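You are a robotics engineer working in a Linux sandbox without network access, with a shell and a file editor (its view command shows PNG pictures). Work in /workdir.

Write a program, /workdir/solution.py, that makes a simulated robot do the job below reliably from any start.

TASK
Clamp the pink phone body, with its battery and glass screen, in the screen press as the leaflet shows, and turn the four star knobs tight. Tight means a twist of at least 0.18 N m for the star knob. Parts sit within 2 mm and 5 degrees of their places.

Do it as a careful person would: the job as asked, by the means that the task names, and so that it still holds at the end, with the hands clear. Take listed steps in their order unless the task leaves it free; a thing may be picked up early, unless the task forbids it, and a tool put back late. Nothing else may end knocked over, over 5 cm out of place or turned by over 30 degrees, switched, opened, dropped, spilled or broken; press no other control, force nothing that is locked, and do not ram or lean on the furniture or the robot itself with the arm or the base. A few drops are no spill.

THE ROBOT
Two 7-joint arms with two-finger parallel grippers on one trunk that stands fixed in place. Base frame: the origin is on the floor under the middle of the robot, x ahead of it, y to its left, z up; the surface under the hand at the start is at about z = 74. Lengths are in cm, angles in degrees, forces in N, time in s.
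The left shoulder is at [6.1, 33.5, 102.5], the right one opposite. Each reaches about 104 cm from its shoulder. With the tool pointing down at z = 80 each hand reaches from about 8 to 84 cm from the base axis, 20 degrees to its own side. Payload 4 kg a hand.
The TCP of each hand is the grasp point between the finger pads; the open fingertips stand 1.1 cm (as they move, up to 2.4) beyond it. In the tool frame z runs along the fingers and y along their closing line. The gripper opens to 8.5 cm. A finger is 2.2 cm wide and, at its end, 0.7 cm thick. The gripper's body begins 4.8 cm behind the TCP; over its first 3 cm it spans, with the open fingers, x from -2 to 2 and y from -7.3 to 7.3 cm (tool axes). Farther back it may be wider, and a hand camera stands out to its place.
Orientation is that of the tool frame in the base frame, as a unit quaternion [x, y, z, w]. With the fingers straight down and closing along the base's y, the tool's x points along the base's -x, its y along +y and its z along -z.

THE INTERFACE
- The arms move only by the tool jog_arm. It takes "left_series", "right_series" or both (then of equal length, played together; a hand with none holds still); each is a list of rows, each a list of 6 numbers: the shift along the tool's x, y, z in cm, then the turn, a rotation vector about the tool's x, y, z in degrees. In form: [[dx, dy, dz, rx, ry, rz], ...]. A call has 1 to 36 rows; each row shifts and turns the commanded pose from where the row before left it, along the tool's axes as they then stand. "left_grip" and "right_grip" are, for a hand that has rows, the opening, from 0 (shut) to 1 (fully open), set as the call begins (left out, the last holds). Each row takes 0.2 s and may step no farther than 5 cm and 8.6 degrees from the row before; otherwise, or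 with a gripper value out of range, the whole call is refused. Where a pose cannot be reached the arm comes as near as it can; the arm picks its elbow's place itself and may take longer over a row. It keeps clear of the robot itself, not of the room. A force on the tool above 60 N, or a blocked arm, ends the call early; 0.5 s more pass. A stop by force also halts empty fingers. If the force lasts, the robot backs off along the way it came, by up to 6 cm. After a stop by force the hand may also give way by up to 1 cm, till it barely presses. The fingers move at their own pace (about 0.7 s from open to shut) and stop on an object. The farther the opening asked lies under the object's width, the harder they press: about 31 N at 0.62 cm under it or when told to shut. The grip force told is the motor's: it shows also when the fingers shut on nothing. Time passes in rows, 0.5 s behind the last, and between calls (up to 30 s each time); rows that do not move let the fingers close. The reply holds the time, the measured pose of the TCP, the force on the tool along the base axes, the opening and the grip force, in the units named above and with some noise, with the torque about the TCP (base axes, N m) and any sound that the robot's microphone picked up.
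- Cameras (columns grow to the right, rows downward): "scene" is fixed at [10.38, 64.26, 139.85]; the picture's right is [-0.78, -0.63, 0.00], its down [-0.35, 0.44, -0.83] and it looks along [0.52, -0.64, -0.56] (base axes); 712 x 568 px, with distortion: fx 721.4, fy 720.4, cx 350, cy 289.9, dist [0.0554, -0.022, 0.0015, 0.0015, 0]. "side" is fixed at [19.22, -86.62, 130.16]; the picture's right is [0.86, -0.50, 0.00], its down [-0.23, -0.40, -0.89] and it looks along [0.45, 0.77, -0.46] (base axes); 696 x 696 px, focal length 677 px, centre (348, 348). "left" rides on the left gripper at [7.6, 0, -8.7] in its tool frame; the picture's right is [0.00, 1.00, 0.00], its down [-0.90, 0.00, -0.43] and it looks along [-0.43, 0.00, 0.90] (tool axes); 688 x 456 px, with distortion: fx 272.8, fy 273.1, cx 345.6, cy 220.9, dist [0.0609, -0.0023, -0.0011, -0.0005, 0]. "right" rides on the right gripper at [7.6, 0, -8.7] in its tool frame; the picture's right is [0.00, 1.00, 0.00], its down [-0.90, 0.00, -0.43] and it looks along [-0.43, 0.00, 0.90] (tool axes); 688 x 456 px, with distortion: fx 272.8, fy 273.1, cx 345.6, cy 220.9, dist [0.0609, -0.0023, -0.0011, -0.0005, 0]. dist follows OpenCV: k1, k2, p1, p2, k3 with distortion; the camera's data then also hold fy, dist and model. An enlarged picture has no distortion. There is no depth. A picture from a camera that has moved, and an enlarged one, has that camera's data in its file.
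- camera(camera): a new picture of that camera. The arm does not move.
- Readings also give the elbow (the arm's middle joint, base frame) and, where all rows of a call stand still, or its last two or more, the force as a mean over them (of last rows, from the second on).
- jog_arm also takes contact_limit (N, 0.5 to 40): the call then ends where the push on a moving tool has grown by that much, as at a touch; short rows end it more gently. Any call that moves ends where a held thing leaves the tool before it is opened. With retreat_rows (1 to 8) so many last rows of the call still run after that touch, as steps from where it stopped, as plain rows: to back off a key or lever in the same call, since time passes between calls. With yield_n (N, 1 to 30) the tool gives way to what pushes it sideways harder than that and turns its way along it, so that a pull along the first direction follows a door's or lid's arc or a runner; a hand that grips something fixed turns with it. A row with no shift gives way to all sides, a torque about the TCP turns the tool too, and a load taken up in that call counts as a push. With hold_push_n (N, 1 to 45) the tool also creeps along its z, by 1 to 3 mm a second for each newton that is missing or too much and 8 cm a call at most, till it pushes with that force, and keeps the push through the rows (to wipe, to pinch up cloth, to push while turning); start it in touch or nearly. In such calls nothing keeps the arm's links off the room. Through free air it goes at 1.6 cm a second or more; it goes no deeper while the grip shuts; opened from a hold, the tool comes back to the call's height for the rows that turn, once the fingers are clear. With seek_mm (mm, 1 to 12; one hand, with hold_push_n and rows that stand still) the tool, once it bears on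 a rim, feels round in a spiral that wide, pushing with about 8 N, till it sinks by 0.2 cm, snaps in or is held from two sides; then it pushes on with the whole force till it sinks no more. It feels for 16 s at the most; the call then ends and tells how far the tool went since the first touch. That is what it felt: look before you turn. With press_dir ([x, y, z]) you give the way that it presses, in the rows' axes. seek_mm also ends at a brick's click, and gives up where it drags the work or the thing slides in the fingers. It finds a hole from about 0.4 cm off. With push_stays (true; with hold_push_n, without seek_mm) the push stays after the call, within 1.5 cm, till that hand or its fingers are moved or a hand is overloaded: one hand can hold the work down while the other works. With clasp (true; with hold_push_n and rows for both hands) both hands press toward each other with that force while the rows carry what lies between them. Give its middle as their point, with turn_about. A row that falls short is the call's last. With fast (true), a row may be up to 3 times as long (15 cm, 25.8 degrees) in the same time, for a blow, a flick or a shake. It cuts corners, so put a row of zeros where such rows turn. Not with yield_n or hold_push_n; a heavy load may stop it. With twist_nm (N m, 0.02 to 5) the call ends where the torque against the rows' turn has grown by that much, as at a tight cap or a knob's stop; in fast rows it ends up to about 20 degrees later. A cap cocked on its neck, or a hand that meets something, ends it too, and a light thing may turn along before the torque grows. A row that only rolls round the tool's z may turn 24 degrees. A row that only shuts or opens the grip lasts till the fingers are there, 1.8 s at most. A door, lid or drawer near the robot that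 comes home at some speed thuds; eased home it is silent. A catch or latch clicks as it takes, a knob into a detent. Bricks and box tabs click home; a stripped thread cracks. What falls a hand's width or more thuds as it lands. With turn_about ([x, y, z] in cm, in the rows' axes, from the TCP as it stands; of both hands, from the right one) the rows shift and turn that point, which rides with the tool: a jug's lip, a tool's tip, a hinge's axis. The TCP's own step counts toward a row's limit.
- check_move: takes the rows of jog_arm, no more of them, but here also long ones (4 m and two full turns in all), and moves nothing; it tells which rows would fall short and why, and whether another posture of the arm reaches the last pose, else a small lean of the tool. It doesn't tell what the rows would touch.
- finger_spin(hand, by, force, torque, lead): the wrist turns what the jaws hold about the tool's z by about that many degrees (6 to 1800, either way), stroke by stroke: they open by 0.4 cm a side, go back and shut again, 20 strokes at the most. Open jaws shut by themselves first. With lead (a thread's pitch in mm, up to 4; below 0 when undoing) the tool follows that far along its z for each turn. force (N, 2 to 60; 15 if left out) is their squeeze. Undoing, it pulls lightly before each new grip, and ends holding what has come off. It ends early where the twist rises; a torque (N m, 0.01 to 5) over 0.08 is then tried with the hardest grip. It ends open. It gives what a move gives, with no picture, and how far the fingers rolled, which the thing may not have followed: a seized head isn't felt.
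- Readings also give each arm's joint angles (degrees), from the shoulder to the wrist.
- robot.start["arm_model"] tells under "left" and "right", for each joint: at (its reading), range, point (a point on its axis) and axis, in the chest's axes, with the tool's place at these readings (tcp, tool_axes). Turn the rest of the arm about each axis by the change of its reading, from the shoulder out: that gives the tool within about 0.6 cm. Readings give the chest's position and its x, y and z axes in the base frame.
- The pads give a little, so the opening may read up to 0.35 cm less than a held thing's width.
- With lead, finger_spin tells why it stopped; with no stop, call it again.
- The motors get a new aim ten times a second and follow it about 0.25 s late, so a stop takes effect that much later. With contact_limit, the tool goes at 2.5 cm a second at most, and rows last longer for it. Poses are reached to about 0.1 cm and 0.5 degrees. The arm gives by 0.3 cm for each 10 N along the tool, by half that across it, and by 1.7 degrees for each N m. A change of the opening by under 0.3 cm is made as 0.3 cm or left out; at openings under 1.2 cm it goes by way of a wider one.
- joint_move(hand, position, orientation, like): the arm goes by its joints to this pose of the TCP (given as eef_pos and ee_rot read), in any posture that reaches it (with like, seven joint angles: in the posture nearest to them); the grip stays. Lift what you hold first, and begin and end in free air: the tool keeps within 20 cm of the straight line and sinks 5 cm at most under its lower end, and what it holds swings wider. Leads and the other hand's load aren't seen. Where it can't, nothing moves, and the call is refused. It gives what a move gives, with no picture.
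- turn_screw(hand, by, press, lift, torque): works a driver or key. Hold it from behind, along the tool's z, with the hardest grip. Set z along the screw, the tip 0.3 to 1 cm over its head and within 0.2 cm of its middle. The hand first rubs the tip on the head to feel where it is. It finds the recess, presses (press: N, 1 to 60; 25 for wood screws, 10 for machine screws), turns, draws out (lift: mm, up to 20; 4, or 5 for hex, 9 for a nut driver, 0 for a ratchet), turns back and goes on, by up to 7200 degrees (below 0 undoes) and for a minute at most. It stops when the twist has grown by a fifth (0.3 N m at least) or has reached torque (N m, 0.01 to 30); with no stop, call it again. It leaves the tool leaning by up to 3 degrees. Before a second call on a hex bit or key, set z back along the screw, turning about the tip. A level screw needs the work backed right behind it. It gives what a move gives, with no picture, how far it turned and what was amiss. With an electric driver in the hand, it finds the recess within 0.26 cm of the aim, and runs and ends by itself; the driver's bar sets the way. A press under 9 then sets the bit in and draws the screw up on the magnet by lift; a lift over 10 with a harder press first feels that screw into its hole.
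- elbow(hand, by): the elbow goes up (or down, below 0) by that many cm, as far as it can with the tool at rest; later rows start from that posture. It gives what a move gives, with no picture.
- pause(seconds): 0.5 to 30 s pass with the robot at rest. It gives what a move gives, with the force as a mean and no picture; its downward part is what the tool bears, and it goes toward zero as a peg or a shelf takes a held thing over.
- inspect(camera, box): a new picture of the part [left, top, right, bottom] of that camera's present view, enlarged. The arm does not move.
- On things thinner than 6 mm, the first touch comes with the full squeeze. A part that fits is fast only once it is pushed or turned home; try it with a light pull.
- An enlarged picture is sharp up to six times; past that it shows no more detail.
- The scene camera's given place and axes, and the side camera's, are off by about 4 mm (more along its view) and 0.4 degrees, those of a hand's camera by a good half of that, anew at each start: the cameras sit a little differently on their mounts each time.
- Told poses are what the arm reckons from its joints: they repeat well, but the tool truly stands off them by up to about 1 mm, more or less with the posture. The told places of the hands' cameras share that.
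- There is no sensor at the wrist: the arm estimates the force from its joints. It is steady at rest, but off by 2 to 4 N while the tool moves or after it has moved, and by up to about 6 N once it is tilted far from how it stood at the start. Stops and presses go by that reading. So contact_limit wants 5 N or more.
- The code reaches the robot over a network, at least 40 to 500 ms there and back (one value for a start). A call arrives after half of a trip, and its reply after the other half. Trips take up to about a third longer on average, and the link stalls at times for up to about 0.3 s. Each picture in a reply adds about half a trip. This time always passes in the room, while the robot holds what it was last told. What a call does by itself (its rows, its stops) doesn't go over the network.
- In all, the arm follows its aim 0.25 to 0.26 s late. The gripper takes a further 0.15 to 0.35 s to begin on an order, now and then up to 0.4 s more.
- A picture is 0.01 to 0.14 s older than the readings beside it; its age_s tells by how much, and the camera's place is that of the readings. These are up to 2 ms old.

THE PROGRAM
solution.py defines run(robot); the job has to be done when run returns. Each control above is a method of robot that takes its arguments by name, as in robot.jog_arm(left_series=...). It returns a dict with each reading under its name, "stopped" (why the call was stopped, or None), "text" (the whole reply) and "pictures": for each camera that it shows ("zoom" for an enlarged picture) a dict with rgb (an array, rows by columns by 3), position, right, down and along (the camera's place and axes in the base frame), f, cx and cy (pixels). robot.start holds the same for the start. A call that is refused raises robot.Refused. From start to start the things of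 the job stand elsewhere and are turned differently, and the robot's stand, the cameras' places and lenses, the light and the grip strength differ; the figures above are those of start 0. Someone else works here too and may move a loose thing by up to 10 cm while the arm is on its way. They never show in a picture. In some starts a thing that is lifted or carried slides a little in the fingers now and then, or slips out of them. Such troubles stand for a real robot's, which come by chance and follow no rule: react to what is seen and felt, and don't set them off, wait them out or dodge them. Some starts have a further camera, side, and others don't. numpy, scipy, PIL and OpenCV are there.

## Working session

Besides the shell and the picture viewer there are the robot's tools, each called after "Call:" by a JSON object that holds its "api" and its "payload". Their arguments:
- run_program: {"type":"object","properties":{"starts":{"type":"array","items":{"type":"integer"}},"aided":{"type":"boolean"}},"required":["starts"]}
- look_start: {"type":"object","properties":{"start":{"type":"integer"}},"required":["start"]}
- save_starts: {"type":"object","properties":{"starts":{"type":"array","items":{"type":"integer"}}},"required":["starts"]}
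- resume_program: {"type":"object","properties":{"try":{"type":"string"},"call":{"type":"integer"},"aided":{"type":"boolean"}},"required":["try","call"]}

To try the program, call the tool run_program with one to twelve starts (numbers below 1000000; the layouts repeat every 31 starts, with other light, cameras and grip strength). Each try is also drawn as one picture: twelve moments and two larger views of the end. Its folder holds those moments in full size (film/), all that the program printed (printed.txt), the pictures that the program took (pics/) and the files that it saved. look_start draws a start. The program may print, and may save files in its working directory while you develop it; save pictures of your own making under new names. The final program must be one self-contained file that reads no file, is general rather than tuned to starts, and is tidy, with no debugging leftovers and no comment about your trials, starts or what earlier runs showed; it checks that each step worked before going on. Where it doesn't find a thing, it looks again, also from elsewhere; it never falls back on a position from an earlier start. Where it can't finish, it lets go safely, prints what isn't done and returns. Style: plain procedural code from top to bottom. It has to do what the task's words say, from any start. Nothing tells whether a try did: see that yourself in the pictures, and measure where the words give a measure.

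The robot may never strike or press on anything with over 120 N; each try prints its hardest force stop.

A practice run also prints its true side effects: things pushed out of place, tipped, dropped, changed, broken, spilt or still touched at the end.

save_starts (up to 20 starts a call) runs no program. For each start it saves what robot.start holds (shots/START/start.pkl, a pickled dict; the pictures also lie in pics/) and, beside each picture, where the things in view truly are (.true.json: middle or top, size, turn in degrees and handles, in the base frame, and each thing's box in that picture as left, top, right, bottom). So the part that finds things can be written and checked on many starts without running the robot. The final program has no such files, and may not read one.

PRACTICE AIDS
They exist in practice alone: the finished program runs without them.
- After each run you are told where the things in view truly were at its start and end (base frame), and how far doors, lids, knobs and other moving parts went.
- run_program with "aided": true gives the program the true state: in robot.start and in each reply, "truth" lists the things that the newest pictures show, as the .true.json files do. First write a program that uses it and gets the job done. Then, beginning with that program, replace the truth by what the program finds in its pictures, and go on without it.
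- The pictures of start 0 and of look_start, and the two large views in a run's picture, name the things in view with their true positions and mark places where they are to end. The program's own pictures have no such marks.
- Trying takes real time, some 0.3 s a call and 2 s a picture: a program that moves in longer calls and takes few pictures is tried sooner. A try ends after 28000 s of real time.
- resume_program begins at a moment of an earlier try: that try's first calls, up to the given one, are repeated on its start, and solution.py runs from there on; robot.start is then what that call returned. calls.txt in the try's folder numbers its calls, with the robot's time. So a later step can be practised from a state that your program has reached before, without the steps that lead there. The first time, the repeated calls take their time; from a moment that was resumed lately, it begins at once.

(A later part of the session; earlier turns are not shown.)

View /workdir/view/m118.png

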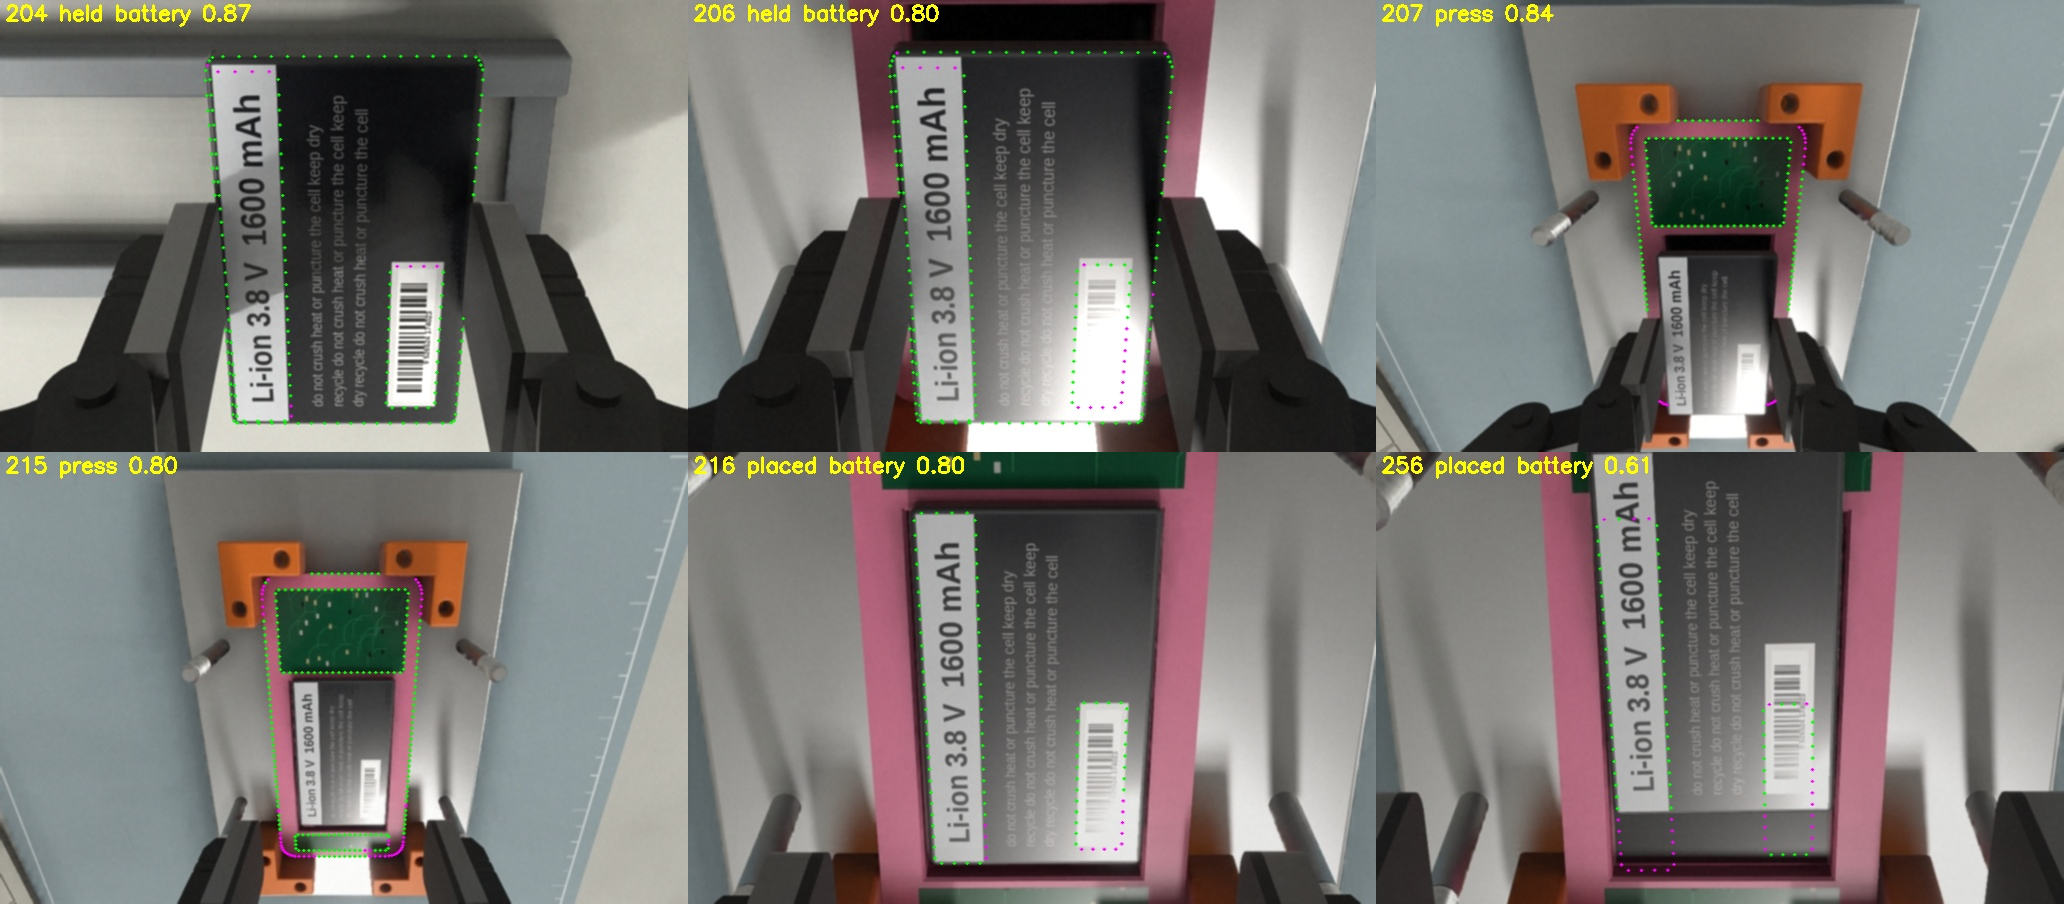

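```bash
cd /workdir && cat src/d_vision.py src/f_look.py
```

```text
# ---------------------------------------------------------------- pictures

def make_shot(picture, correction=None):
    """A picture with its camera's pose and its colour gradients."""
    told = np.eye(4)
    axes = np.array([picture["right"], picture["down"], picture["along"]], float).T
    told[:3, :3] = Rotation.from_matrix(axes).as_matrix()
    told[:3, 3] = picture["position"]
    rgb = cv2.GaussianBlur(np.asarray(picture["rgb"], np.float32), (0, 0), 1.0)
    rgb *= 130.0 / max(float(np.percentile(rgb[::4, ::4].max(2), 70)), 40.0)
    dist = picture.get("dist")
    return {"told": told, "pose": told if correction is None else told @ correction, "rgb": rgb,
            "gx": cv2.Sobel(rgb, cv2.CV_32F, 1, 0) / 8, "gy": cv2.Sobel(rgb, cv2.CV_32F, 0, 1) / 8,
            "f": np.array([picture["f"], picture.get("fy") or picture["f"]], float),
            "centre": np.array([picture["cx"], picture["cy"]], float) - 0.5,
            "dist": None if dist is None else np.array(dist, float),
            "size": np.array(rgb.shape[1::-1]), "cover": np.zeros((0, 3, 3))}


def project(shot, points):
    """Pixels and depths of points; what lies behind the camera falls outside the picture."""
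    local = apply(inv(shot["pose"]), points)
    depth = local[..., 2]
    xy = local[..., :2] / np.maximum(depth, 0.05)[..., None]
    if shot["dist"] is not None:
        k1, k2, p1, p2, k3 = shot["dist"]
        x, y = np.clip(xy[..., 0], -2, 2), np.clip(xy[..., 1], -2, 2)
        r = np.minimum(x * x + y * y, 3.0)
        xy = xy * (1 + k1 * r + k2 * r * r + k3 * r ** 3)[..., None] + np.stack(
            [2 * p1 * x * y + p2 * (r + 2 * x * x), p1 * (r + 2 * y * y) + 2 * p2 * x * y], -1)
    return xy * shot["f"] + shot["centre"], depth


def sample(image, pixels):
    pixels = np.asarray(pixels, np.float32)
    return cv2.remap(image, pixels[..., 0], pixels[..., 1], cv2.INTER_LINEAR)


def in_view(shot, points, margin=4):
    pixels, depth = project(shot, points)
    return (depth > 1) & (pixels > margin).all(-1) & (pixels < shot["size"] - 1 - margin).all(-1)


def hidden(eye, points, triangles):
    """Which points lie behind any of the triangles, seen from the eye."""
    a, b, c = (triangles[:, k] - eye for k in range(3))
    normal = np.cross(b - a, c - a)
    offset = (normal * a).sum(1)
    front = offset < -1e-9
    a, b, c, normal, offset = a[front], b[front], c[front], normal[front], offset[front]
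    rays = points - eye
    rays = rays - 0.15 * unit(rays)
    behind = rays @ normal.T < offset
    for p, q in ((a, b), (b, c), (c, a)):
        behind &= rays @ np.cross(p, q).T <= 0
    return behind.any(1)


def visible(shot, shape, pose, cover=None):
    """The edge points of a shape that the shot should show."""
    eye = apply(inv(pose), shot["pose"][:3, 3])
    toward = unit(eye - shape["point"])
    s1, s2 = (toward * shape["face1"]).sum(1), (toward * shape["face2"]).sum(1)
    keep = (s1 * s2 < 0) | (shape["marked"] & (s1 > 0.1) & (s2 > 0.1))
    shortened = shape["length"] * np.where(s1 == s2, np.interp(s1, (0.2, 0.5), (0.02, 1)), 1)
    seen = subset(dict(shape, length=shortened), keep & in_view(shot, apply(pose, shape["point"])))
    others = shot["cover"] if cover is None else np.concatenate([shot["cover"], cover])
    triangles = np.concatenate([shape["triangle"], apply(inv(pose), others)])
    return subset(seen, ~hidden(eye, seen["point"] + 0.05 * seen["outward"], triangles))


def outline_in(shot, seen, pose):
    """Pixels, outward normals and pixels per cm of the edge points."""
    pixels, depth = project(shot, apply(pose, seen["point"]))
    along = unit(project(shot, apply(pose, seen["point"] + 0.01 * seen["tangent"]))[0] - pixels)
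    out = project(shot, apply(pose, seen["point"] + 0.01 * seen["outward"]))[0] - pixels
    normals = np.c_[along[:, 1], -along[:, 0]]
    normals *= np.where((normals * out).sum(1) < 0, -1.0, 1.0)[:, None]
    return pixels, normals, shot["f"][0] / np.maximum(depth, 1.0)


def edge_strength(shot, pixels, normals, hues):
    """How much each of the pixels (points by trials) looks like that point's edge."""
    gx, gy = sample(shot["gx"], pixels), sample(shot["gy"], pixels)
    nx, ny = (normals[:, k, None, None].astype(np.float32) for k in (0, 1))
    across = -(gx * nx + gy * ny)
    size = norm(across)
    match = (across * hues[:, None].astype(np.float32)).sum(2)
    size = np.where(hues.any(1)[:, None], np.clip(2.5 * match, 0.12 * size, size), size)
    return np.maximum(size - norm(gx * ny - gy * nx), 0)


def find_edges(shot, seen, pose, reach):
    """For each edge point, the likeliest edge within reach of it in the picture."""
    pixels, normals, scale = outline_in(shot, seen, pose)
    span = max(reach * float(np.median(scale)), 2.0)
    steps = np.arange(-np.ceil(span) - 1, np.ceil(span) + 1.1)
    strength = edge_strength(shot, pixels[:, None] + steps[:, None] * normals[:, None], normals,
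                             seen["hue"])
    before, middle, after = strength[:, :-2], strength[:, 1:-1], strength[:, 2:]
    peaks = (middle >= before) & (middle > after) & (middle > 1.5)
    best = (peaks * np.sqrt(middle) * np.exp(-(steps[1:-1] / span) ** 2)).argmax(1)
    at = np.arange(len(best)), best
    bend = np.minimum(before[at] - 2 * middle[at] + after[at], -1e-6)
    offset = steps[best + 1] + np.clip(0.5 * (before[at] - after[at]) / bend, -0.5, 0.5)
    return {"shot": shot, "point": seen["point"], "normal": normals, "scale": scale,
            "found": pixels + offset[:, None] * normals, "length": seen["length"],
            "group": np.where((seen["face1"] == seen["face2"]).all(1), 2, abs(seen["tangent"][:, 0]) > 0.7),
            "trust": peaks[at] * np.minimum(middle[at] / 3.0, 1.0)}


def misfit(match, pose):
    """Distances in cm, across the line of sight, from the edge points to their edges."""
    pixels = project(match["shot"], apply(pose, match["point"]))[0]
    return ((pixels - match["found"]) * match["normal"]).sum(1) / match["scale"]


def agreement(match, pose, reach):
    reach = np.maximum(reach, 1.5 / match["scale"])
    return match["trust"] * np.maximum(1 - (misfit(match, pose) / reach) ** 2, 0) ** 2


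def refine(shots, shape, pose, freedom, reach=0.25, cover=None, anchor=None):
    """Fit a shape's edges to the shots. freedom: how far each of the six ways may stray.

    Gives the pose, the visible edges' length and the share of them that was found. "weakest" is the lowest
    such share among the short edges, the long edges and the markings; "ends" leaves the long edges out.
    """
    anchor = pose if anchor is None else anchor
    stiffness = np.diag(1 / np.maximum(np.array(freedom, float), 1e-4) ** 2)
    matches = []
    for stage, span in enumerate(np.geomspace(reach, 0.06, 5)):
        if stage in (0, 2):
            views = [(shot, visible(shot, shape, pose, cover)) for shot in shots]
        matches = [find_edges(shot, seen, pose, span) for shot, seen in views if len(seen["point"]) > 3]
        if not matches:
            return {"pose": pose, "share": 0.0, "ends": 0.0, "weakest": 0.0, "length": 0.0, "matches": []}
        for _ in range(3):
            weight = np.concatenate([agreement(m, pose, 1.2 * span) * m["length"] for m in matches])
            errors = np.array([np.concatenate([misfit(m, pose @ nudge(step)) for m in matches])
                               for step in np.vstack([np.zeros(6), 0.01 * np.eye(6)])])
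            slopes = (errors[1:] - errors[0]) / 0.01
            weighted = slopes * weight / 0.02 ** 2
            pose = pose @ nudge(np.linalg.solve(weighted @ slopes.T + stiffness,
                                                stiffness @ gap(pose, anchor) - weighted @ errors[0]))
    length = sum(np.bincount(m["group"], m["length"], 3) for m in matches)
    found = sum(np.bincount(m["group"], agreement(m, pose, 0.09) * m["length"], 3) for m in matches)
    return {"pose": pose, "matches": matches, "length": length.sum(), "share": found.sum() / length.sum(),
            "weakest": ((found + 0.5) / (length + 0.5)).min(), "ends": found[::2].sum() / (length[::2].sum() + 0.5)}


def quality(fit):
    return fit["share"] + fit["weakest"] / 2


def slide(shot, shape, pose, offsets, cover=None):
    """The best of the given shifts (base axes) of a pose, and how well it matches."""
    seen = visible(shot, shape, pose, cover)
    if len(seen["point"]) < 8:
        return 0.0, pose
    run_length = np.cumsum(seen["length"])
    seen = subset(seen, np.searchsorted(run_length, np.linspace(0, run_length[-1], 72)[1:-1]))
    normals = outline_in(shot, seen, pose)[1]
    pixels = project(shot, apply(pose, seen["point"])[:, None] + offsets)[0]
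    strength = edge_strength(shot, pixels, normals, seen["hue"])
    scores = (strength / (strength + 4.0)).mean(0)
    return float(scores.max()), shift(*offsets[scores.argmax()]) @ pose


def coarser(shot, point, step):
    """The shot with its edges widened to suit a search in steps of that size."""
    blur = 0.6 * step * shot["f"][0] / norm(point - shot["pose"][:3, 3])
    if blur < 1:
        return shot
    gain = float(np.hypot(blur, 1.4) / 1.4)
    return dict(shot, **{k: cv2.GaussianBlur(shot[k], (0, 0), blur) * gain for k in ("gx", "gy")})


def grid(reach, step):
    line = np.arange(-round(reach / step), round(reach / step) + 1) * step
    return np.array([[x, y, 0.0] for x in line for y in line])


def search(shot, shape, poses, reach, freedom, cover=None, step=0.15):
    """Fit a shape that stands about as one of the poses, and within reach of it on the level."""
    rough, offsets = coarser(shot, poses[0][:3, 3], step), grid(reach, step)
    trials = sorted((slide(rough, shape, pose, offsets, cover) for pose in poses), key=lambda trial: -trial[0])
    fits = [refine([shot], shape, start, freedom, wide * step, cover) for _, start in trials[:2] for wide in (1.6, 0.7)]
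    return max(fits, key=lambda fit: fit["share"])


def likeness(rgb, tone):
    """From 0 to 1, how well colours agree with a tone: a hue angle, "dark" or "grey"."""
    red, green, blue = np.moveaxis(np.log(np.maximum(rgb, 0) + 12), -1, 0)
    u, v = red - green, (red + green - 2 * blue) / np.sqrt(3)
    strength = np.hypot(u, v)
    if tone == "dark":
        return np.interp(strength, (0.35, 0.55), (1, 0)) * np.interp(rgb.max(-1), (70, 110), (1, 0.3))
    if tone == "grey":
        return np.interp(strength, (0.3, 0.45), (1, 0)) * np.interp(rgb.max(-1), (45, 70), (0, 1))
    return (np.interp(strength, (0.15, 0.35), (0, 1))
            * np.interp(abs(wrap(np.degrees(np.arctan2(v, u)) - tone)), (15, 27), (1, 0)))


def tone_share(shot, kind, pose, cover=None):
    """How much of the band just inside a part's outline has the part's colour."""
    seen = visible(shot, SKINS[kind], pose, cover)
    if len(seen["point"]) < 8:
        return 0.0
    pixels, normals, scale = outline_in(shot, seen, pose)
    inside = pixels - 0.25 * scale[:, None] * normals
    return float(likeness(sample(shot["rgb"], inside[None]), TONES[kind]).mean())


def top_view(shot, centre, reach):
    """The square round a point as seen from straight above: colours, and edges by their doubled angle."""
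    line = np.arange(-reach, reach, CELL)
    points = np.dstack(np.meshgrid(line, line, [0.0])) + centre
    pixels = project(shot, points)[0]
    free = np.ones(shot["rgb"].shape[:2], np.uint8)
    corners, depths = project(shot, shot["cover"])
    for triangle in corners[(depths > 1).all(1)]:
        cv2.fillConvexPoly(free, triangle.round().astype(np.int32), 0)
    valid = cv2.erode(in_view(shot, points) * sample(free, pixels), np.ones((3, 3)))
    rgb = cv2.GaussianBlur(sample(shot["rgb"], pixels), (0, 0), 0.6)
    gx, gy = cv2.Sobel(rgb, cv2.CV_32F, 1, 0) / 8, cv2.Sobel(rgb, cv2.CV_32F, 0, 1) / 8
    weight = valid / ((gx * gx + gy * gy).sum(2) + 16)
    return {"point": points, "valid": valid, "rgb": rgb,
            "cos": (gx * gx - gy * gy).sum(2) * weight, "sin": 2 * (gx * gy).sum(2) * weight}


def stamp(image, points, weights):
    """At each cell, the weighted sum of the image over the points set down round it."""
    half = int(abs(points[:, :2]).max() / CELL) + 3
    kernel = np.zeros((2 * half + 1, 2 * half + 1), np.float32)
    x, y = (points[:, :2] / CELL + half).round().astype(int).T
    np.add.at(kernel, (y, x), weights)
    return cv2.filter2D(image.astype(np.float32), -1, cv2.GaussianBlur(kernel, (3, 3), 0.6),
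                        borderType=cv2.BORDER_CONSTANT)


def proposals(shot, kind, centre, reach):
    """Likely poses of an upright part whose foot is as high as the centre, the best first."""
    skin = SKINS[kind]
    top = skin["point"][:, 2].max()
    rim = subset(skin, skin["point"][:, 2] > top - 0.01)
    view = top_view(shot, centre + (0, 0, top), reach)
    colour = likeness(view["rgb"], TONES[kind]) * view["valid"]
    lengthwise = (abs(rim["tangent"][:, 0]) > 0.7).astype(int)
    weights = rim["length"] / np.bincount(lengthwise, rim["length"])[lengthwise] / 2
    yaws = {"guide": range(0, 360, 15), "knob": range(0, 60, 20)}.get(kind, range(0, 180, 4))
    scores = []
    for yaw in yaws:
        stencil = moved(rim, turn(z=yaw))
        tx, ty = stencil["tangent"][:, :2].T
        outline = (stamp(view["cos"], stencil["point"], weights * (ty * ty - tx * tx))
                   + stamp(view["sin"], stencil["point"], weights * -2 * tx * ty))
        band = np.concatenate([stencil["point"][:, :2] + inset * np.c_[-ty, tx] for inset in (0.25, 0.5)])
        scores.append(outline * stamp(colour, band, np.tile(weights / 2, 2)))
    best, found = np.max(scores, 0), []
    while best.max() > 0.18 and len(found) < 8:
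        at = np.unravel_index(best.argmax(), best.shape)
        pose = shift(*view["point"][at][:2], centre[2]) @ turn(z=yaws[np.argmax([s[at] for s in scores])])
        found.append((float(best.max()), pose))
        best[(abs(apply(inv(pose), view["point"])) < abs(rim["point"]).max(0) + 1).all(2)] = 0
    return found


# ---------------------------------------------------------------- looking with the hands

def look(job, hand, points=None):
    """A picture from the hand, enlarged round the points if any are given."""
    if points is None:
        picture = call(job, "camera", camera=hand)["pictures"][hand]
    else:
        lens = dict(job["lens"][hand], pose=tool(job, hand) @ job["mount"][hand])
        pixels = np.clip(project(lens, points)[0], 0, lens["size"])
        low, high = pixels.min(0), pixels.max(0)
        half = lens["size"] / 2 * np.clip(((high - low) / lens["size"]).max(), 0.17, 0.9)
        middle = np.clip((low + high) / 2, half, lens["size"] - half)
        box = [int(v) for v in np.r_[middle - half, middle + half]]
        picture = call(job, "inspect", camera=hand, box=box)["pictures"]["zoom"]
    shot = make_shot(dict(picture, position=picture["position"] + job["offset"][hand]), job["correction"][hand])
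    shot["tool"] = shot["told"] @ inv(job["mount"][hand])
    shot["cover"] = hand_cover(opening(job, hand), shot["tool"])
    return shot


def around(kind, pose, margin):
    x0, x1, y0, y1, z0, z1 = (-9.5, 9.5, -6.2, 6.2, 0, 2) if kind == "press" else part_box(kind)
    return apply(pose, box_points(x0 - margin, x1 + margin, y0 - margin, y1 + margin, z0, z1, 99))


def view_pose(job, hand, point, distance, rolls=None):
    """A tool pose from which the hand's camera looks at the point as steeply as it can."""
    boxes = obstacles(job, hand) if job["press"] else None
    outward = bearing(point - job["shoulder"][hand])
    roll_now = posture(job, hand, job["aim"][hand])[3]
    choices = []
    for lean in range(0, 70, 8):
        for roll in rolls or range(-140, 141, 35):
            pose = turn(z=outward) @ turn(y=-lean) @ turn(z=180 - roll) @ DOWN
            camera = pose @ job["mount"][hand]
            pose = shift(*(point - apply(camera, (0, -0.1 * distance, distance)))) @ pose
            choices.append((180 - tilt_of(camera) + 0.3 * lean + 0.08 * abs(roll - roll_now), pose))
    for _, pose in sorted(choices, key=lambda choice: choice[0]):
        if reachable(job, hand, pose) and (boxes is None or room(job, hand, pose, FULL_WIDTH, boxes) > 1):
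            return pose
    return None


def at_depths(shot, poses):
    """Each of the poses at several distances from the camera."""
    return [shift(*(depth * shot["pose"][:3, 2])) @ pose for pose in poses for depth in np.linspace(-1.2, 1.2, 9)]


def reconcile(sights, correction, press):
    """The camera's correction and the press's pose that best explain the fits of the press and the fingers."""
    weights = [np.sqrt(agreement(fit["matches"][0], fit["pose"], 0.07) * fit["matches"][0]["length"]) / 0.02
               for fit, _ in sights]
    press = level(press, press[2, 3])

    def errors(x):
        out = [x[:6] / (0.2, 0.2, 0.3, 0.2, 0.2, 0.2), x[9:11] / 0.2]
        for (fit, at), weight, play in zip(sights, weights, x[12:].reshape(-1, 6)):
            match = fit["matches"][0]
            match["shot"]["pose"] = match["shot"]["told"] @ nudge(x[:6])
            pose = press @ nudge(x[6:12]) if at is None else at
            out += [misfit(match, pose @ nudge(play)) * weight, play / (0.03, 0.03, 0.03, 0.05, 0.05, 0.05)]
        return np.concatenate(out)

    x = least_squares(errors, np.r_[correction, np.zeros(6 + 6 * len(sights))], loss="soft_l1", max_nfev=25).x
    return x[:6], press @ nudge(x[6:12])


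def calibrate(job, hand):
    """Measure the press, and from it and the fingertips how the hand's camera sits. Tells whether that worked."""
    take_turn(job, hand)
    press = job["press"][hand]
    way = 1 if posture(job, hand, job["aim"][hand])[3] > 0 else -1
    stations = []
    for roll, distance in ((120, 30), (30, 20), (-80, 23)):
        pose = view_pose(job, hand, apply(press, (0, 0, MAT_TOP)), distance, [way * roll, way * (roll - 30)])
        if pose is None:
            continue
        travel(job, hand, pose, FULL_WIDTH)
        call(job, "pause", seconds=0.5)
        at = tool(job, hand)
        job["views"].append(look(job, hand))
        stations.append((at, look(job, hand, around("press", press, 1.5)),
                         look(job, hand, apply(at, PADS["point"] * (1, 1.1, 1)))))
    if len(stations) < 2:
        return False
    mount = job["mount"][hand]
    mount = mount @ nudge(np.mean([gap(at @ mount, shot["told"]) for at, shot, _ in stations], 0))
    job["mount"][hand] = mount
    correction = np.zeros(6)
    for rough in (True, True, False, False):
        presses, pads = [], []
        for _, scene, fingers in stations:
            if rough:
                fit = search(scene, SHAPES["press"], at_depths(scene, turned(press, (-1.5, 0, 1.5))), 2.5, (1, 1, 1, 0.3, 0.3, 1))
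            else:
                fit = refine([scene], SHAPES["press"], press, (0.1,) * 6, 0.15)
            if fit["share"] > 0.58:
                presses.append((fit, None))
            at, freedom = fingers["told"] @ inv(mount), (0.3, 0.3, 0.4, 0.2, 0.2, 0.2)
            fits = [refine([fingers], PADS, at, freedom, reach) for reach in (0.25, 0.1)]
            if rough:
                fits.append(search(fingers, PADS, at_depths(fingers, [at]), 0.8, freedom, step=0.08))
            fit = max(fits, key=lambda other: other["share"])
            if fit["share"] > (0.85 if rough else 0.7):
                pads.append((fit, at))
        note("  pass", [round(f["share"], 2) for f, _ in presses + pads])
        if len(presses) < (1 if rough else 2):
            return False
        correction, press = reconcile(presses + pads, correction, press)
        for _, scene, fingers in stations:
            scene["pose"], fingers["pose"] = (shot["told"] @ nudge(correction) for shot in (scene, fingers))
    note("calibrated", hand, correction, gap(turn(z=-90), press), np.array([f["share"] for f, _ in presses + pads]))
    if not pads or tilt_of(press) > 0.9:
        return False
    job["correction"][hand], job["press"][hand] = nudge(correction), press
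    return True
```

```bash
cd /workdir && cat src/g_gone.py src/h_handle.py; ls runs/037_start118/pics | sed -n '1,2000p' | grep -E '^(19|2[0-5])[0-9]_' | tr '\n' ' '
```

```text
# ---------------------------------------------------------------- finding a part that has fallen

FACINGS = 16
MARKED = ("body", "battery", "glass")  # flat parts with a face that has to be up


def middle_of(kind):
    return 1.42 if kind == "knob" else KINDS[kind]["size"][2] / 2


@lru_cache(maxsize=None)
def wire_of(kind):
    """A part's coarse outline, round its middle; of a knob, the head alone."""
    x, y, z = KINDS[kind]["size"]
    outline = {"guide": ell(0), "knob": circle(1.33, count=12)}.get(kind, oblong(x / 2, y / 2))
    half = z - middle_of(kind)
    return solid([(outline, -half), (outline, half)], ANY, spacing=0.5 + x / 12)


def border_maps(shot, kind):
    """For each way that a border can face: how far each pixel is from a border of the part's tone."""
    strongest = np.hypot(shot["gx"], shot["gy"]).argmax(2)[..., None]
    gx, gy = ((40 * np.take_along_axis(shot[k], strongest, 2)[..., 0]).astype(np.int16) for k in ("gx", "gy"))
    y, x = np.nonzero(cv2.Canny(gx, gy, 70, 160, L2gradient=True))
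    toned = likeness(shot["rgb"], TONES[kind]) > 0.4
    maps = np.ones((FACINGS, *toned.shape), np.uint8)
    for way in (1.0, -1.0):
        outward = unit(way * np.c_[gx[y, x], gy[y, x]])
        u, v = np.clip(np.c_[x, y] - 3 * outward, 0, shot["size"] - 1).round().astype(int).T
        facing = np.floor(np.arctan2(outward[:, 1], outward[:, 0]) * FACINGS / (2 * np.pi)).astype(int)
        for k in (facing, facing + 1):
            maps[k[toned[v, u]] % FACINGS, y[toned[v, u]], x[toned[v, u]]] = 0
    return np.array([np.minimum(cv2.distanceTransform(m, cv2.DIST_L2, 3), 200) for m in maps])


def outline_scores(views, wire, turns, places, blur):
    """How well the wire's outline lies on borders in all views, for many poses at once."""
    total = 0.0
    for shot, maps in views:
        offsets = places - shot["pose"][:3, 3]
        eyes = -np.einsum("nij,ni->nj", turns, offsets)
        s1, s2 = (eyes @ wire[k].T - (wire[k] * wire["point"]).sum(1) for k in ("face1", "face2"))
        n, m = np.nonzero(s1 * s2 < 0)
        local = (shot["pose"][:3, :3].T @ turns)[n]
        points = np.einsum("nij,nj->ni", local, wire["point"][m]) + (offsets @ shot["pose"][:3, :3])[n]
        outward = np.einsum("nij,nj->ni", local[:, :2],
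                            abs(s2[n, m, None]) * wire["face1"][m] + abs(s1[n, m, None]) * wire["face2"][m])
        facing = np.round(np.arctan2(outward[:, 1], outward[:, 0]) * FACINGS / (2 * np.pi)).astype(int)
        x, y = np.clip(points[:, :2] / points[:, 2:] * shot["f"] + shot["centre"] + 0.5,
                       0, shot["size"] - 1).astype(int).T
        near = 1 / (1 + (maps[facing % FACINGS, y, x] * points[:, 2] / (shot["f"][0] * blur)) ** 2)
        total += np.bincount(n, near * wire["length"][m]) / np.bincount(n, wire["length"][m])
    return total / len(views)


def any_poses(shots, kind, point, reach, taken):
    """Likely poses, in any attitude, of a part that lies round a point of the bench; the best first."""
    dice, count = np.random.default_rng(0), 20000
    views, wire = [(shot, border_maps(shot, kind)) for shot in shots], wire_of(kind)
    slant = {"guide": (60, 60), "knob": (50, 50), "bar": (45, 15)}.get(kind, (22, 15))
    seeds = []
    for _ in range(8):
        turns = (Rotation.from_rotvec(dice.uniform(0, (0, 0, 360), (count, 3)), degrees=True)
                 * Rotation.from_rotvec(dice.normal(0, (*slant, 0), (count, 3)), degrees=True)).as_matrix()
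        places = point + np.c_[dice.uniform(-reach, reach, (count, 2)), 7 * dice.random(count) ** 1.5]
        scores = outline_scores(views, wire, turns, places, 0.6) * (distances(places, taken) > -0.2)
        best = np.argsort(-scores)[:25]
        seeds.append((turns[best], places[best]))
    turns, places = (np.concatenate(column) for column in zip(*seeds))
    arms = np.sqrt((wire["point"] ** 2).sum(1).max() - (wire["point"] ** 2).max(0))
    for blur in np.geomspace(0.6, 0.08, 36):
        steps = dice.normal(0, blur, (len(places), 24, 6)) * np.linspace(0, 1.2, 24)[:, None]
        places = (places[:, None] + steps[..., :3]).reshape(-1, 3)
        turns = np.repeat(turns, 24, 0) @ Rotation.from_rotvec((steps[..., 3:] / arms).reshape(-1, 3)).as_matrix()
        scores = outline_scores(views, wire, turns, places, blur)
        best = np.arange(0, len(places), 24) + scores.reshape(-1, 24).argmax(1)
        turns, places, scores = turns[best], places[best], scores[best]
    found = []
    for k in np.argsort(-scores * (distances(places, taken) > -0.2)):
        pose = shift(*places[k])
        pose[:3, :3] = turns[k]
        if len(found) < 10 and all(norm(gap(pose, other) / (1, 1, 1, 20, 20, 20)) > 1 for other in found):
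            found.append(pose)
    found += [level(pose, pose[2, 3]) for pose in found[:2]]
    return [pose @ shift(z=-middle_of(kind)) for pose in found]


def turned_over(kind, pose):
    return pose @ shift(z=2 * middle_of(kind)) @ turn(*(180 * unit(np.array([1.0, kind == "guide", 0]))))


def right_way_up(kind, pose):
    """Of a part with the same outline from both sides, the pose that stands more upright."""
    return turned_over(kind, pose) if kind != "knob" and pose[2, 2] < 0 else pose


def look_alikes(kind, pose):
    """The poses in which a part has the same coarse outline."""
    if kind == "knob":
        return turned(pose, range(0, 60, 15)) + turned(turned_over(kind, pose), range(0, 60, 15))
    pose = right_way_up(kind, pose)
    return [pose, pose @ turn(z=180), turned_over(kind, pose)] if kind in MARKED else [pose]


def face_down(kind, pose):
    return kind in MARKED and pose[2, 2] < 0


def far_fetched(kind, pose):
    """The share of its edges that a fit forfeits where no markings can bear it out."""
    return 0.15 * (kind in RAILS and abs(pose[2, 2]) < 0.5) + 0.15 * face_down(kind, pose)


def fit_fallen(job, hand, shots, kind, point, reach, guesses):
    """Fit a part in any attitude to pictures from several places. Gives the likely fits, the best first."""
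    cover, middle = cover_of(job, hand, shift(*point)), np.array([[0, 0, middle_of(kind)]])
    ground = [obstacle(job["press"][hand], -9.5, 9.5, -6.2, 6.2, -9, PLATE_TOP),
              obstacle(job["site"], -200, 200, -200, 200, -20, 0)]
    known = [(k, job["press"][hand] @ seat) for k, seat in job["placed"]]
    known += [(part["kind"], part["pose"]) for part in job["loose"]]
    taken = ground + [obstacle(pose, *(np.array(part_box(k)) + (0, 0, 0, 0, -0.2, 0.25))) for k, pose in known]
    starts = [start for pose in any_poses(shots, kind, point, reach, taken) + guesses
              for start in look_alikes(kind, pose)]
    fits = [refine(shots, OVER_PRESS[kind], start, (1, 1, 1, 10, 10, 10), 0.25, cover) for start in starts + guesses]
    fits = [dict(fit, **{key: fit[key] - far_fetched(kind, fit["pose"]) for key in ("share", "weakest")})
            for fit in fits if not face_down(kind, fit["pose"]) or distances(apply(fit["pose"], middle), taken) > 0]
    return [fit for fit in sorted(fits, key=quality, reverse=True)
            if fit["share"] > 0.4 and fit["length"] > 3 * sum(KINDS[kind]["size"][:2])
            and distances(apply(fit["pose"], SKINS[kind]["point"]), ground).min() > -0.5
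            and all(norm(apply(pose, middle) - apply(fit["pose"], middle)) > 0.75 * KINDS[kind]["size"][2]
                    for k, pose in known if k == kind)
            and np.median([tone_share(shot, kind, fit["pose"], cover) for shot in shots]) > 0.4]


def look_round(job, hand, point, reach):
    """Pictures from three sides of what lies within reach of a point."""
    shots = []
    for offset in ((0, 8, 0), (-7, 0, 0), (0, -8, 0)):
        pose = view_pose(job, hand, point + offset, 25)
        if pose is not None:
            travel(job, hand, pose, FULL_WIDTH)
            shots.append(look(job, hand, point + box_points(-reach, reach, -reach, reach, -2, 1, 99)))
    return shots


def locate(job, kind, near):
    """Look for a part that may lie anyhow near the pose, widely and then closely, and note it if it is there."""
    point = near[:3, 3]
    hand, size = "left" if point[1] > 0 else "right", KINDS[kind]["size"][0]
    bench = job["press"][hand][2, 3]
    take_turn(job, hand)
    shots = look_round(job, hand, np.r_[point[:2], bench + 2], 11)
    mark(dict(job, shots=[{k: v for k, v in s.items() if k not in ("gx", "gy")} for s in shots], seek=(hand, kind, np.r_[point[:2], bench], 11)), "loc_%04d.pkl" % _D["n"])
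    rough = fit_fallen(job, hand, shots, kind, np.r_[point[:2], bench], 11, [near]) if len(shots) > 1 else []
    guesses = [fit["pose"] for fit in rough]
    for guess in guesses[:1] + [other for other in guesses if apart(other, guesses[0]) > 4][:1]:
        middle = apply(guess, (0, 0, middle_of(kind)))
        close = look_round(job, hand, middle, size / 2 + 1.5)
        mark(dict(job, shots=[{k: v for k, v in s.items() if k not in ("gx", "gy")} for s in close], seek=(hand, kind, np.r_[middle[:2], bench], 2.5)), "loc_%04d.pkl" % _D["n"])
        for fit in fit_fallen(job, hand, close + shots[len(close):], kind, np.r_[middle[:2], bench], 2.5, [guess]):
            if fit["share"] > 0.58 and fit["share"] + 2 * fit["ends"] > 1.52 and fit["weakest"] > 0.2:
                note("  fallen", kind, fit["pose"][:3, 3], round(tilt_of(fit["pose"])), round(yaw_of(fit["pose"])), fit["share"], fit["ends"], fit["weakest"], gap(guess, fit["pose"]).round(1))
                show("fallen0 " + kind, close[0], fit); show("fallen1 " + kind, close[len(close) // 2], fit); show("fallen2 " + kind, close[-1], fit)
                pose = right_way_up(kind, fit["pose"])
                heights = [z for z in supports(job, hand, kind) if abs(z - pose[2, 3]) < 0.3]
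                flat = bool(heights) and tilt_of(pose) < (8 if size < 3 else 3)
                over = face_down(kind, fit["pose"])
                job["loose"].append({"kind": kind, "pose": level(pose, heights[0]) if flat else pose,
                                     "askew": over or not flat, "face down": over, "measured": True})
                return
        note("  not there", kind, middle)


def seek(job, kind, near=None):
    """Find the missing parts of this kind, near a pose first and then all over the bench. Gives the first."""
    known, job["glimpses"] = len(job["loose"]), []
    if near is not None:
        locate(job, kind, near)
    survey(job, [kind], near)
    places = [job["site"] @ shift(x, y) for x in range(-38, 39, 19) for y in (-23, -6, 11)]
    places.sort(key=lambda place: apart(place, job["site"] if near is None else near))
    places = [pose for k, pose in job["glimpses"] if k == kind] + places
    for k, place in enumerate(places):
        if missing(job, kind) and all(apart(place, earlier) > 3 for earlier in places[:k]):
            locate(job, kind, place)
    return next((part for part in job["loose"][known:] if part["kind"] == kind), None)


# ---------------------------------------------------------------- choosing a grip

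# How far the pads reach past the middle of what they bear on, and how far they lie to its side.
BITES = ((0.7, 0), (0.35, 0), (0.35, 0.7), (0.35, -0.7), (0.1, 0.95), (0.1, -0.95))


def grip_pose(kind, yaw, lean, along=0.0, skew=0.0):
    """The tool's pose in the part's frame: jaws level, leaning about their closing line."""
    spec = KINDS[kind]
    leaning = DOWN @ turn(y=lean)
    pad = apply(leaning, box_points(-1.1, 1.1, 0, 0, tip(spec["width"]) - 3.7, tip(spec["width"]), 0.1))
    tips = spec["tips"] if kind not in ("guide", "knob") else np.interp(abs(lean), (10, 45), (spec["tips"], 0.3))
    lift = tips - pad[:, 2].min()
    bearing_part = pad[(pad[:, 2] + lift >= spec["side"][0]) & (pad[:, 2] + lift <= spec["side"][1])]
    return turn(z=yaw) @ shift(along) @ turn(z=skew) @ shift(-bearing_part[:, 0].mean(), 0, lift) @ leaning


@lru_cache(maxsize=None)
def grips(kind):
    """The ways to hold a part. A rough one only serves to fetch it nearer."""
    width, found = KINDS[kind]["width"], []
    ways = {"guide": [(yaw, 0.3 if yaw < 180 else -0.3, 0) for yaw in (0, 90, 180, 270)],
            "knob": [(yaw, 0, 0) for yaw in range(0, 360, 60)],
            "bar": [(yaw, x, skew) for yaw in (0, 180) for x in (0, -3, 3) for skew in (0, -25, 25, -50, 50)],
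            "plate": [(yaw, x, skew) for yaw in (0, 180) for x in (0, -3, 3) for skew in (0, -20, 20)]}
    for yaw, along, skew in ways.get(kind, [(0, 0, 0), (180, 0, 0)]):
        span = (width + 2.2 * np.sin(np.radians(abs(skew)))) / np.cos(np.radians(skew))
        for lean in (0, 5, -5, 10, -10, 20, -20, 30, -30, 40, -40, 50, -50):
            effort = 0.3 * abs(lean) + (30 if 10 < abs(lean) < 30 else 15) * (skew / 25) ** 2 + 4 * abs(along)
            found.append({"pose": grip_pose(kind, yaw, lean, along, skew), "held": grip_pose(kind, yaw, lean, along),
                          "lean": lean, "yaw": yaw, "span": span, "width": width, "rest": np.eye(4), "effort": effort,
                          "rough": bool(skew or abs(along) > 1 or abs(lean) > 30)})
    return sorted(found, key=lambda grasp: grasp["effort"])


def round_grips(kind, lying):
    """Grips from all sides on a tipped guide or knob: pose, width, effort and how it can then be set down."""
    width, height = KINDS[kind]["width"], KINDS[kind]["size"][2]
    middle = shift(0.8, 0.8, 1.2) if kind == "guide" else shift(z=1.35)
    yaws = (0, 90, 180, 270) if kind == "guide" else bearing(lying[2]) + np.arange(0, 360, 45)
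    for lean in range(-180, 180, 6):
        left = lean - np.clip(lean, -26, 50)
        for depth, across in BITES[:len(BITES) if kind == "guide" else 4]:
            bite = DOWN @ turn(y=lean) @ shift(across, 0, depth - tip(width))
            effort = 8 * abs(across) - 15 * depth
            for yaw in yaws:
                cheek = apply(turn(z=-yaw), middle[:3, 3]) * (1, 0, 1)
                yield (turn(z=yaw) @ shift(*cheek) @ bite, width, effort + 1.5 * abs(left) + 0.3 * abs(lean),
                       turn(y=-left) @ turn(z=-yaw))
            for yaw in (45, 225) if kind == "guide" and not across else ():
                yield (turn(z=yaw) @ shift(z=1.2) @ bite, 3.65, effort + 10 + 1.5 * abs(left) + 0.3 * abs(lean),
                       turn(y=-left) @ turn(z=-yaw))
            for way in (90, -90):
                yield (shift(*middle[:2, 3], height / 2) @ turn(x=way) @ bite, height, effort + 300,
                       shift(*-lying[:3, 3]) @ lying)


def edge_grips(kind, lying):
    """Grips on a flat part that slopes; where its low edge rests on something, the jaws slope less."""
    length, width, height = KINDS[kind]["size"]
    slope, side = abs(bearing(lying[2, 2:0:-1])), np.copysign(1, lying[2, 1])
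    for roll in [90] if slope > 60 else np.linspace(0, slope, int(min(slope / 4, 4)) + 1):
        cos, sin = np.cos(np.radians(roll)), np.sin(np.radians(roll))
        pinch = shift(y=-side * width / 2) @ turn(x=-side * roll) @ shift(y=side * (width * cos - height * sin) / 2)
        for yaw in (0, 180):
            for lean in (0, 8, -8, 18, -18, 30, -30, 45, -45):
                plain = grip_pose(kind, yaw, lean)
                for along in np.linspace(-1, 1, 7) * (length / 2 - 1.4):
                    for lift in (0.0, 0.12):
                        yield (shift(along) @ pinch @ shift(z=lift + (roll > 60) * (width * sin - 0.9)) @ plain,
                               width * cos + height * sin, roll + 0.4 * abs(lean) + 4 * abs(along) + 40 * lift,
                               turn(x=side * min(roll, 48)))


def turning_grips(kind):
    """Steep grips at the end of a flat part, to stand it on its other end so that it tips over."""
    spec = KINDS[kind]
    for yaw in (0, 180):
        for lean in (48, 54):
            yield (shift(z=-spec["tips"]) @ grip_pose(kind, yaw, lean, spec["size"][0] / 2 - 2), spec["width"],
                   -2 * lean, turn(y=-104) @ turn(z=-yaw))


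def odd_grips(part):
    """The ways to hold a part that lies askew, so as to set it down anew."""
    kind, found = part["kind"], []
    ways = list((round_grips if kind in ("guide", "knob") else edge_grips)(kind, part["pose"]))
    if part.get("face down"):
        ways += turning_grips(kind)
    for pose, width, effort, rest in ways:
        lean = 180 - tilt_of(part["pose"] @ pose)
        if lean < 55:
            found.append({"pose": pose, "held": pose, "span": width, "width": width, "rest": rest,
                          "effort": effort + 0.01 * lean ** 2, "rough": True})
    return sorted(found, key=lambda grasp: grasp["effort"])


def backed_off(pose, by):
    """The tool's pose drawn back upward, along the faces of its pads."""
    return shift(*(by * unit(np.array([0.0, 0.0, 1.0]) - pose[2, 1] * pose[:3, 1]))) @ pose


def can_hold(job, hand, pose, width, boxes, lift=2.0):
    return (reachable(job, hand, pose) and reachable(job, hand, backed_off(pose, lift))
            and room(job, hand, pose, width, boxes) >= 0)


def strain(job, hand, pose):
    stretch, _, _, roll = posture(job, hand, pose)
    return 0.03 * abs(roll) + 3 * max(stretch - 71, 0)


def free_seats(job, kind):
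    return [seat for seat in SEATS[kind] if not any(k == kind and apart(s, seat) < 1 for k, s in job["placed"])]


def sweep(job, hand, seat, lean):
    """The widest clockwise stroke round a knob's seat: its first and last yaw there."""
    grasp, at = grip_pose("knob", 0, lean), job["press"][hand] @ shift(*seat[:3, 3])
    boxes = furniture(job, hand) + [obstacle(job["press"][hand] @ other, *part_box("knob")[:5], 2.7)
                                    for other in SEATS["knob"] if apart(other, seat) > 1]
    middle = bearing(at[:3, 3] - job["shoulder"][hand]) + 180 - yaw_of(at)
    best, first = (0.0, 0.0), None
    for yaw in middle + np.arange(153, -154, -9):
        if not can_hold(job, hand, at @ turn(z=yaw) @ grasp, KNOB_OPEN, boxes):
            first = None
            continue
        first = yaw if first is None else first
        best = max(best, (first, yaw), key=lambda arc: arc[0] - arc[1])
    return best


def seatings(job, kind):
    """The ways to put a part in place, by hand and grip: the effort, and the seat."""
    spec, found = KINDS[kind], {}
    for hand in HANDS:
        boxes, press = obstacles(job, hand), job["press"][hand] @ shift(z=0.45 if kind == "battery" else 0.15)
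        for seat in free_seats(job, kind):
            arcs = {lean: sweep(job, hand, seat, lean) for lean in (0, 10, 20, 30)} if kind == "knob" else {}
            for k, grasp in enumerate(grips(kind)):
                choices = [found.get((hand, k), (np.inf, None))]
                if kind == "knob":
                    first, last = arcs.get(grasp["lean"], (0, 0))
                    if first - last > 70:
                        choices.append(((306 - first + last) / 2, seat @ turn(z=first - grasp["yaw"])))
                elif not grasp["rough"]:
                    choices += [(abs(grasp["lean"]) + strain(job, hand, press @ way @ grasp["held"]), way)
                                for way in turned(seat, range(0, 360, spec["period"]))
                                if can_hold(job, hand, press @ way @ grasp["held"], spec["width"] + LET_GO, boxes,
                                            spec["entry"] + HOVER - seat[2, 3])]
                if choices[-1][1] is not None:
                    found[hand, k] = min(choices, key=lambda choice: choice[0])
    return found


def takings(job, part, ways):
    """Which of the ways to take a loose part are open, by hand and grip: the effort, and how wide to open."""
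    found = {}
    for hand in HANDS:
        boxes, enough = obstacles(job, hand, part), len(found) + 10
        failed = [pose for kind, h, pose in job["misses"] if (kind, h) == (part["kind"], hand)]
        for k, grasp in enumerate(ways):
            pose = part["pose"] @ grasp["pose"]
            if grasp["rough"] and len(found) > enough + 20 * len(failed):
                continue
            for spare, effort in ((1.4, 0), (0.7, 15)):
                width = min(grasp["span"] + spare + 0.3, FULL_WIDTH)
                on_the_way = [(pose, grasp["width"] + 0.3)] + [(backed_off(pose, by), width) for by in (1.5, 3)]
                if can_hold(job, hand, pose, width, boxes) and not (
                        part.get("askew") and any(room(job, hand, *stage, boxes) < 0 for stage in on_the_way)):
                    effort += 20 * sum(norm(gap(miss, grasp["pose"]) / (2, 2, 2, 16, 16, 16)) < 1 for miss in failed)
                    found[hand, k] = effort + grasp["effort"] + strain(job, hand, pose), grasp["span"] + spare
                    break
    return found


def free_spots(job, hand, kind, part=None):
    """Places within the hand's reach with room for a part and the fingers round it, or else the roomiest."""
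    press = job["press"][hand]
    spots = apply(press, grid(28, 4) + (6, 0, 0))
    spots = spots[(spots[:, 0] > press[0, 3] - 25) & (spots[:, 0] < press[0, 3] + 6)
                  & (norm((spots - job["shoulder"][hand])[:, :2]) < STRETCH - 3)]
    clear = distances(spots + (0, 0, 0.5), obstacles(job, hand, part))
    return spots[clear >= min(KINDS[kind]["size"][0] / 2 + 3, np.sort(clear)[-12])]


def lies_free(kind, pose, boxes):
    return distances(apply(pose, box_points(*part_box(kind), 1.0)), boxes).min() > 1.5


def detour(job, part, taken, seated):
    """A spot where the part can be set down in one grip, and taken to its seat in another."""
    kind, ways = part["kind"], grips(part["kind"])
    firsts = sorted(taken, key=lambda way: taken[way][0])[:4]
    seconds = sorted(seated, key=lambda way: seated[way][0])[:6]
    boxes, choices = obstacles(job, firsts[0][0], part), []
    for spot in free_spots(job, firsts[0][0], kind, part):
        for pose in turned(shift(*spot), range(0, 360, 30)):
            first, second = ([(efforts[hand, k][0] + strain(job, hand, pose @ ways[k]["held"]), (hand, k))
                              for hand, k in best if reachable(job, hand, pose @ ways[k]["held"], 1.5)]
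                             for efforts, best in ((taken, firsts), (seated, seconds)))
            if first and second:
                carry = 0.1 * (apart(pose, part["pose"]) + apart(pose, job["press"]["left"]))
                choices.append((min(first)[0] + min(second)[0] + carry, min(first)[1], min(second)[1], pose))
    for effort, first, second, pose in sorted(choices, key=lambda choice: choice[0]):
        if lies_free(kind, pose, boxes) and all(
                can_hold(job, hand, pose @ ways[k]["held"], KINDS[kind]["width"] + 2, boxes)
                for hand, k in (first, second)):
            return [{"effort": effort + REGRIP, "way": first, "spot": pose}]
    return []


def plan(job, part, seated):
    """The easiest way on for a part: straight to a seat, or to where it can be taken anew.

    What lies askew may be in the way of the others, and so comes first.
    """
    ways = odd_grips(part) if part.get("askew") else grips(part["kind"])
    taken = takings(job, part, ways)
    if part.get("askew"):
        plans = [{"effort": taken[way][0] - 999, "way": way} for way in taken]
    else:
        plans = [{"effort": taken[way][0] + seated[way][0], "way": way, "seat": seated[way][1]}
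                 for way in taken if way in seated]
        if taken and seated and not any(p["effort"] < REGRIP for p in plans):
            plans += detour(job, part, taken, seated)
    if not plans:
        return None
    best = min(plans, key=lambda p: p["effort"])
    hand, k = best["way"]
    return dict(best, part=part, hand=hand, grasp=ways[k], width=taken[hand, k][1])


def pushes_for(job, hand, part):
    """The shifts for which a part has room, with those first that bring it nearest to a free spot."""
    points = apply(part["pose"], SKINS[part["kind"]]["point"]) + (0, 0, 0.15)
    boxes, spots = obstacles(job, hand, part), free_spots(job, hand, part["kind"], part)
    allowed, found = min(distances(points, boxes).min(), 0.0) - 0.2, []
    for frame in turned(level(part["pose"], 0), range(0, 360, 15)):
        for by in range(1, 9):
            if distances(points + by * frame[:3, 0], boxes).min() < allowed:
                break
            if by % 2 == 0:
                found.append(by * frame[:3, 0])
    return sorted(found, key=lambda way: norm(spots - points.mean(0) - way).min() - 0.2 * norm(way))


def pushing_poses(job, hand, part, way):
    """Poses of the shut hand for shifting a part that way: just behind it, or else on top of a small one."""
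    points = apply(part["pose"], SKINS[part["kind"]]["point"])
    frame = shift(*points.mean(0)[:2], job["press"][hand][2, 3]) @ turn(z=bearing(way))
    points = apply(inv(frame), points)
    lane = points[abs(points[:, 1]) < 1.4]
    rear = lane[lane[:, 0] < lane[:, 0].min() + 0.5]
    outward = bearing(frame[:3, 3] - job["shoulder"][hand]) - bearing(way)
    behind, on_top = [], []
    for aside, lean, yaw in product((0, 0.8, -0.8), (0, -5, 15, 30, 45, 55), (90, 270, 0, 180)):
        facing = turn(z=outward) @ turn(y=-lean) @ turn(z=yaw - outward) @ DOWN
        tips = apply(facing, box_points(-1.1, 1.1, -0.8, 0.8, -1.0, tip(0), 0.4))
        for z in np.maximum((rear[:, 2].min(), rear[:, 2].mean() - 0.1), 0.06):
            low = tips[tips[:, 2] - tips[:, 2].min() < max(rear[:, 2].max() - z, 0.2)]
            behind.append(frame @ shift(rear[:, 0].min() - 0.3 - low[:, 0].max(), aside - low[:, 1].mean(),
                                        z - tips[:, 2].min()) @ facing)
        if part["kind"] in ("guide", "knob") and lean < 20:
            top = points[abs(points[:, 1] - 2 * aside) < 0.9, 2].max(initial=0.5)
            on_top.append(frame @ shift(-0.2, 2 * aside, top - 0.15) @ facing @ shift(z=-tip(0)))
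    itself = [obstacle(part["pose"], *part_box(part["kind"]))]
    return [pose for pose in behind if room(job, hand, pose, 0.0, itself) > -0.6] + on_top


def plan_push(job, part):
    """How to push a part that is hemmed in toward the open bench: the hand, its first pose and its shift."""
    hands = HANDS[::1 if part["pose"][1, 3] > 0 else -1]
    for way, hand in product(pushes_for(job, hands[0], part), hands):
        boxes = obstacles(job, hand, part)
        for pose in pushing_poses(job, hand, part, way):
            if (all(can_hold(job, hand, shift(*(t * way)) @ pose, 0.0, boxes) for t in np.linspace(0, 1, 6))
                    and all(room(job, hand, shift(z=z) @ pose, 0.0, boxes) >= 0 for z in (1.5, 3, 5))):
                return hand, pose, way
    return None


190_zoom.json 190_zoom.png 192_zoom.json 192_zoom.png 195_zoom.json 195_zoom.png 196_zoom.json 196_zoom.png 200_zoom.json 200_zoom.png 209_zoom.json 209_zoom.png 211_zoom.json 211_zoom.png 212_zoom.json 212_zoom.png 218_zoom.json 218_zoom.png 221_zoom.json 221_zoom.png 224_zoom.json 224_zoom.png 225_zoom.json 225_zoom.png 227_zoom.json 227_zoom.png 236_zoom.json 236_zoom.png 238_zoom.json 238_zoom.png 239_zoom.json 239_zoom.png 248_zoom.json 248_zoom.png 249_zoom.json 249_zoom.png 
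```

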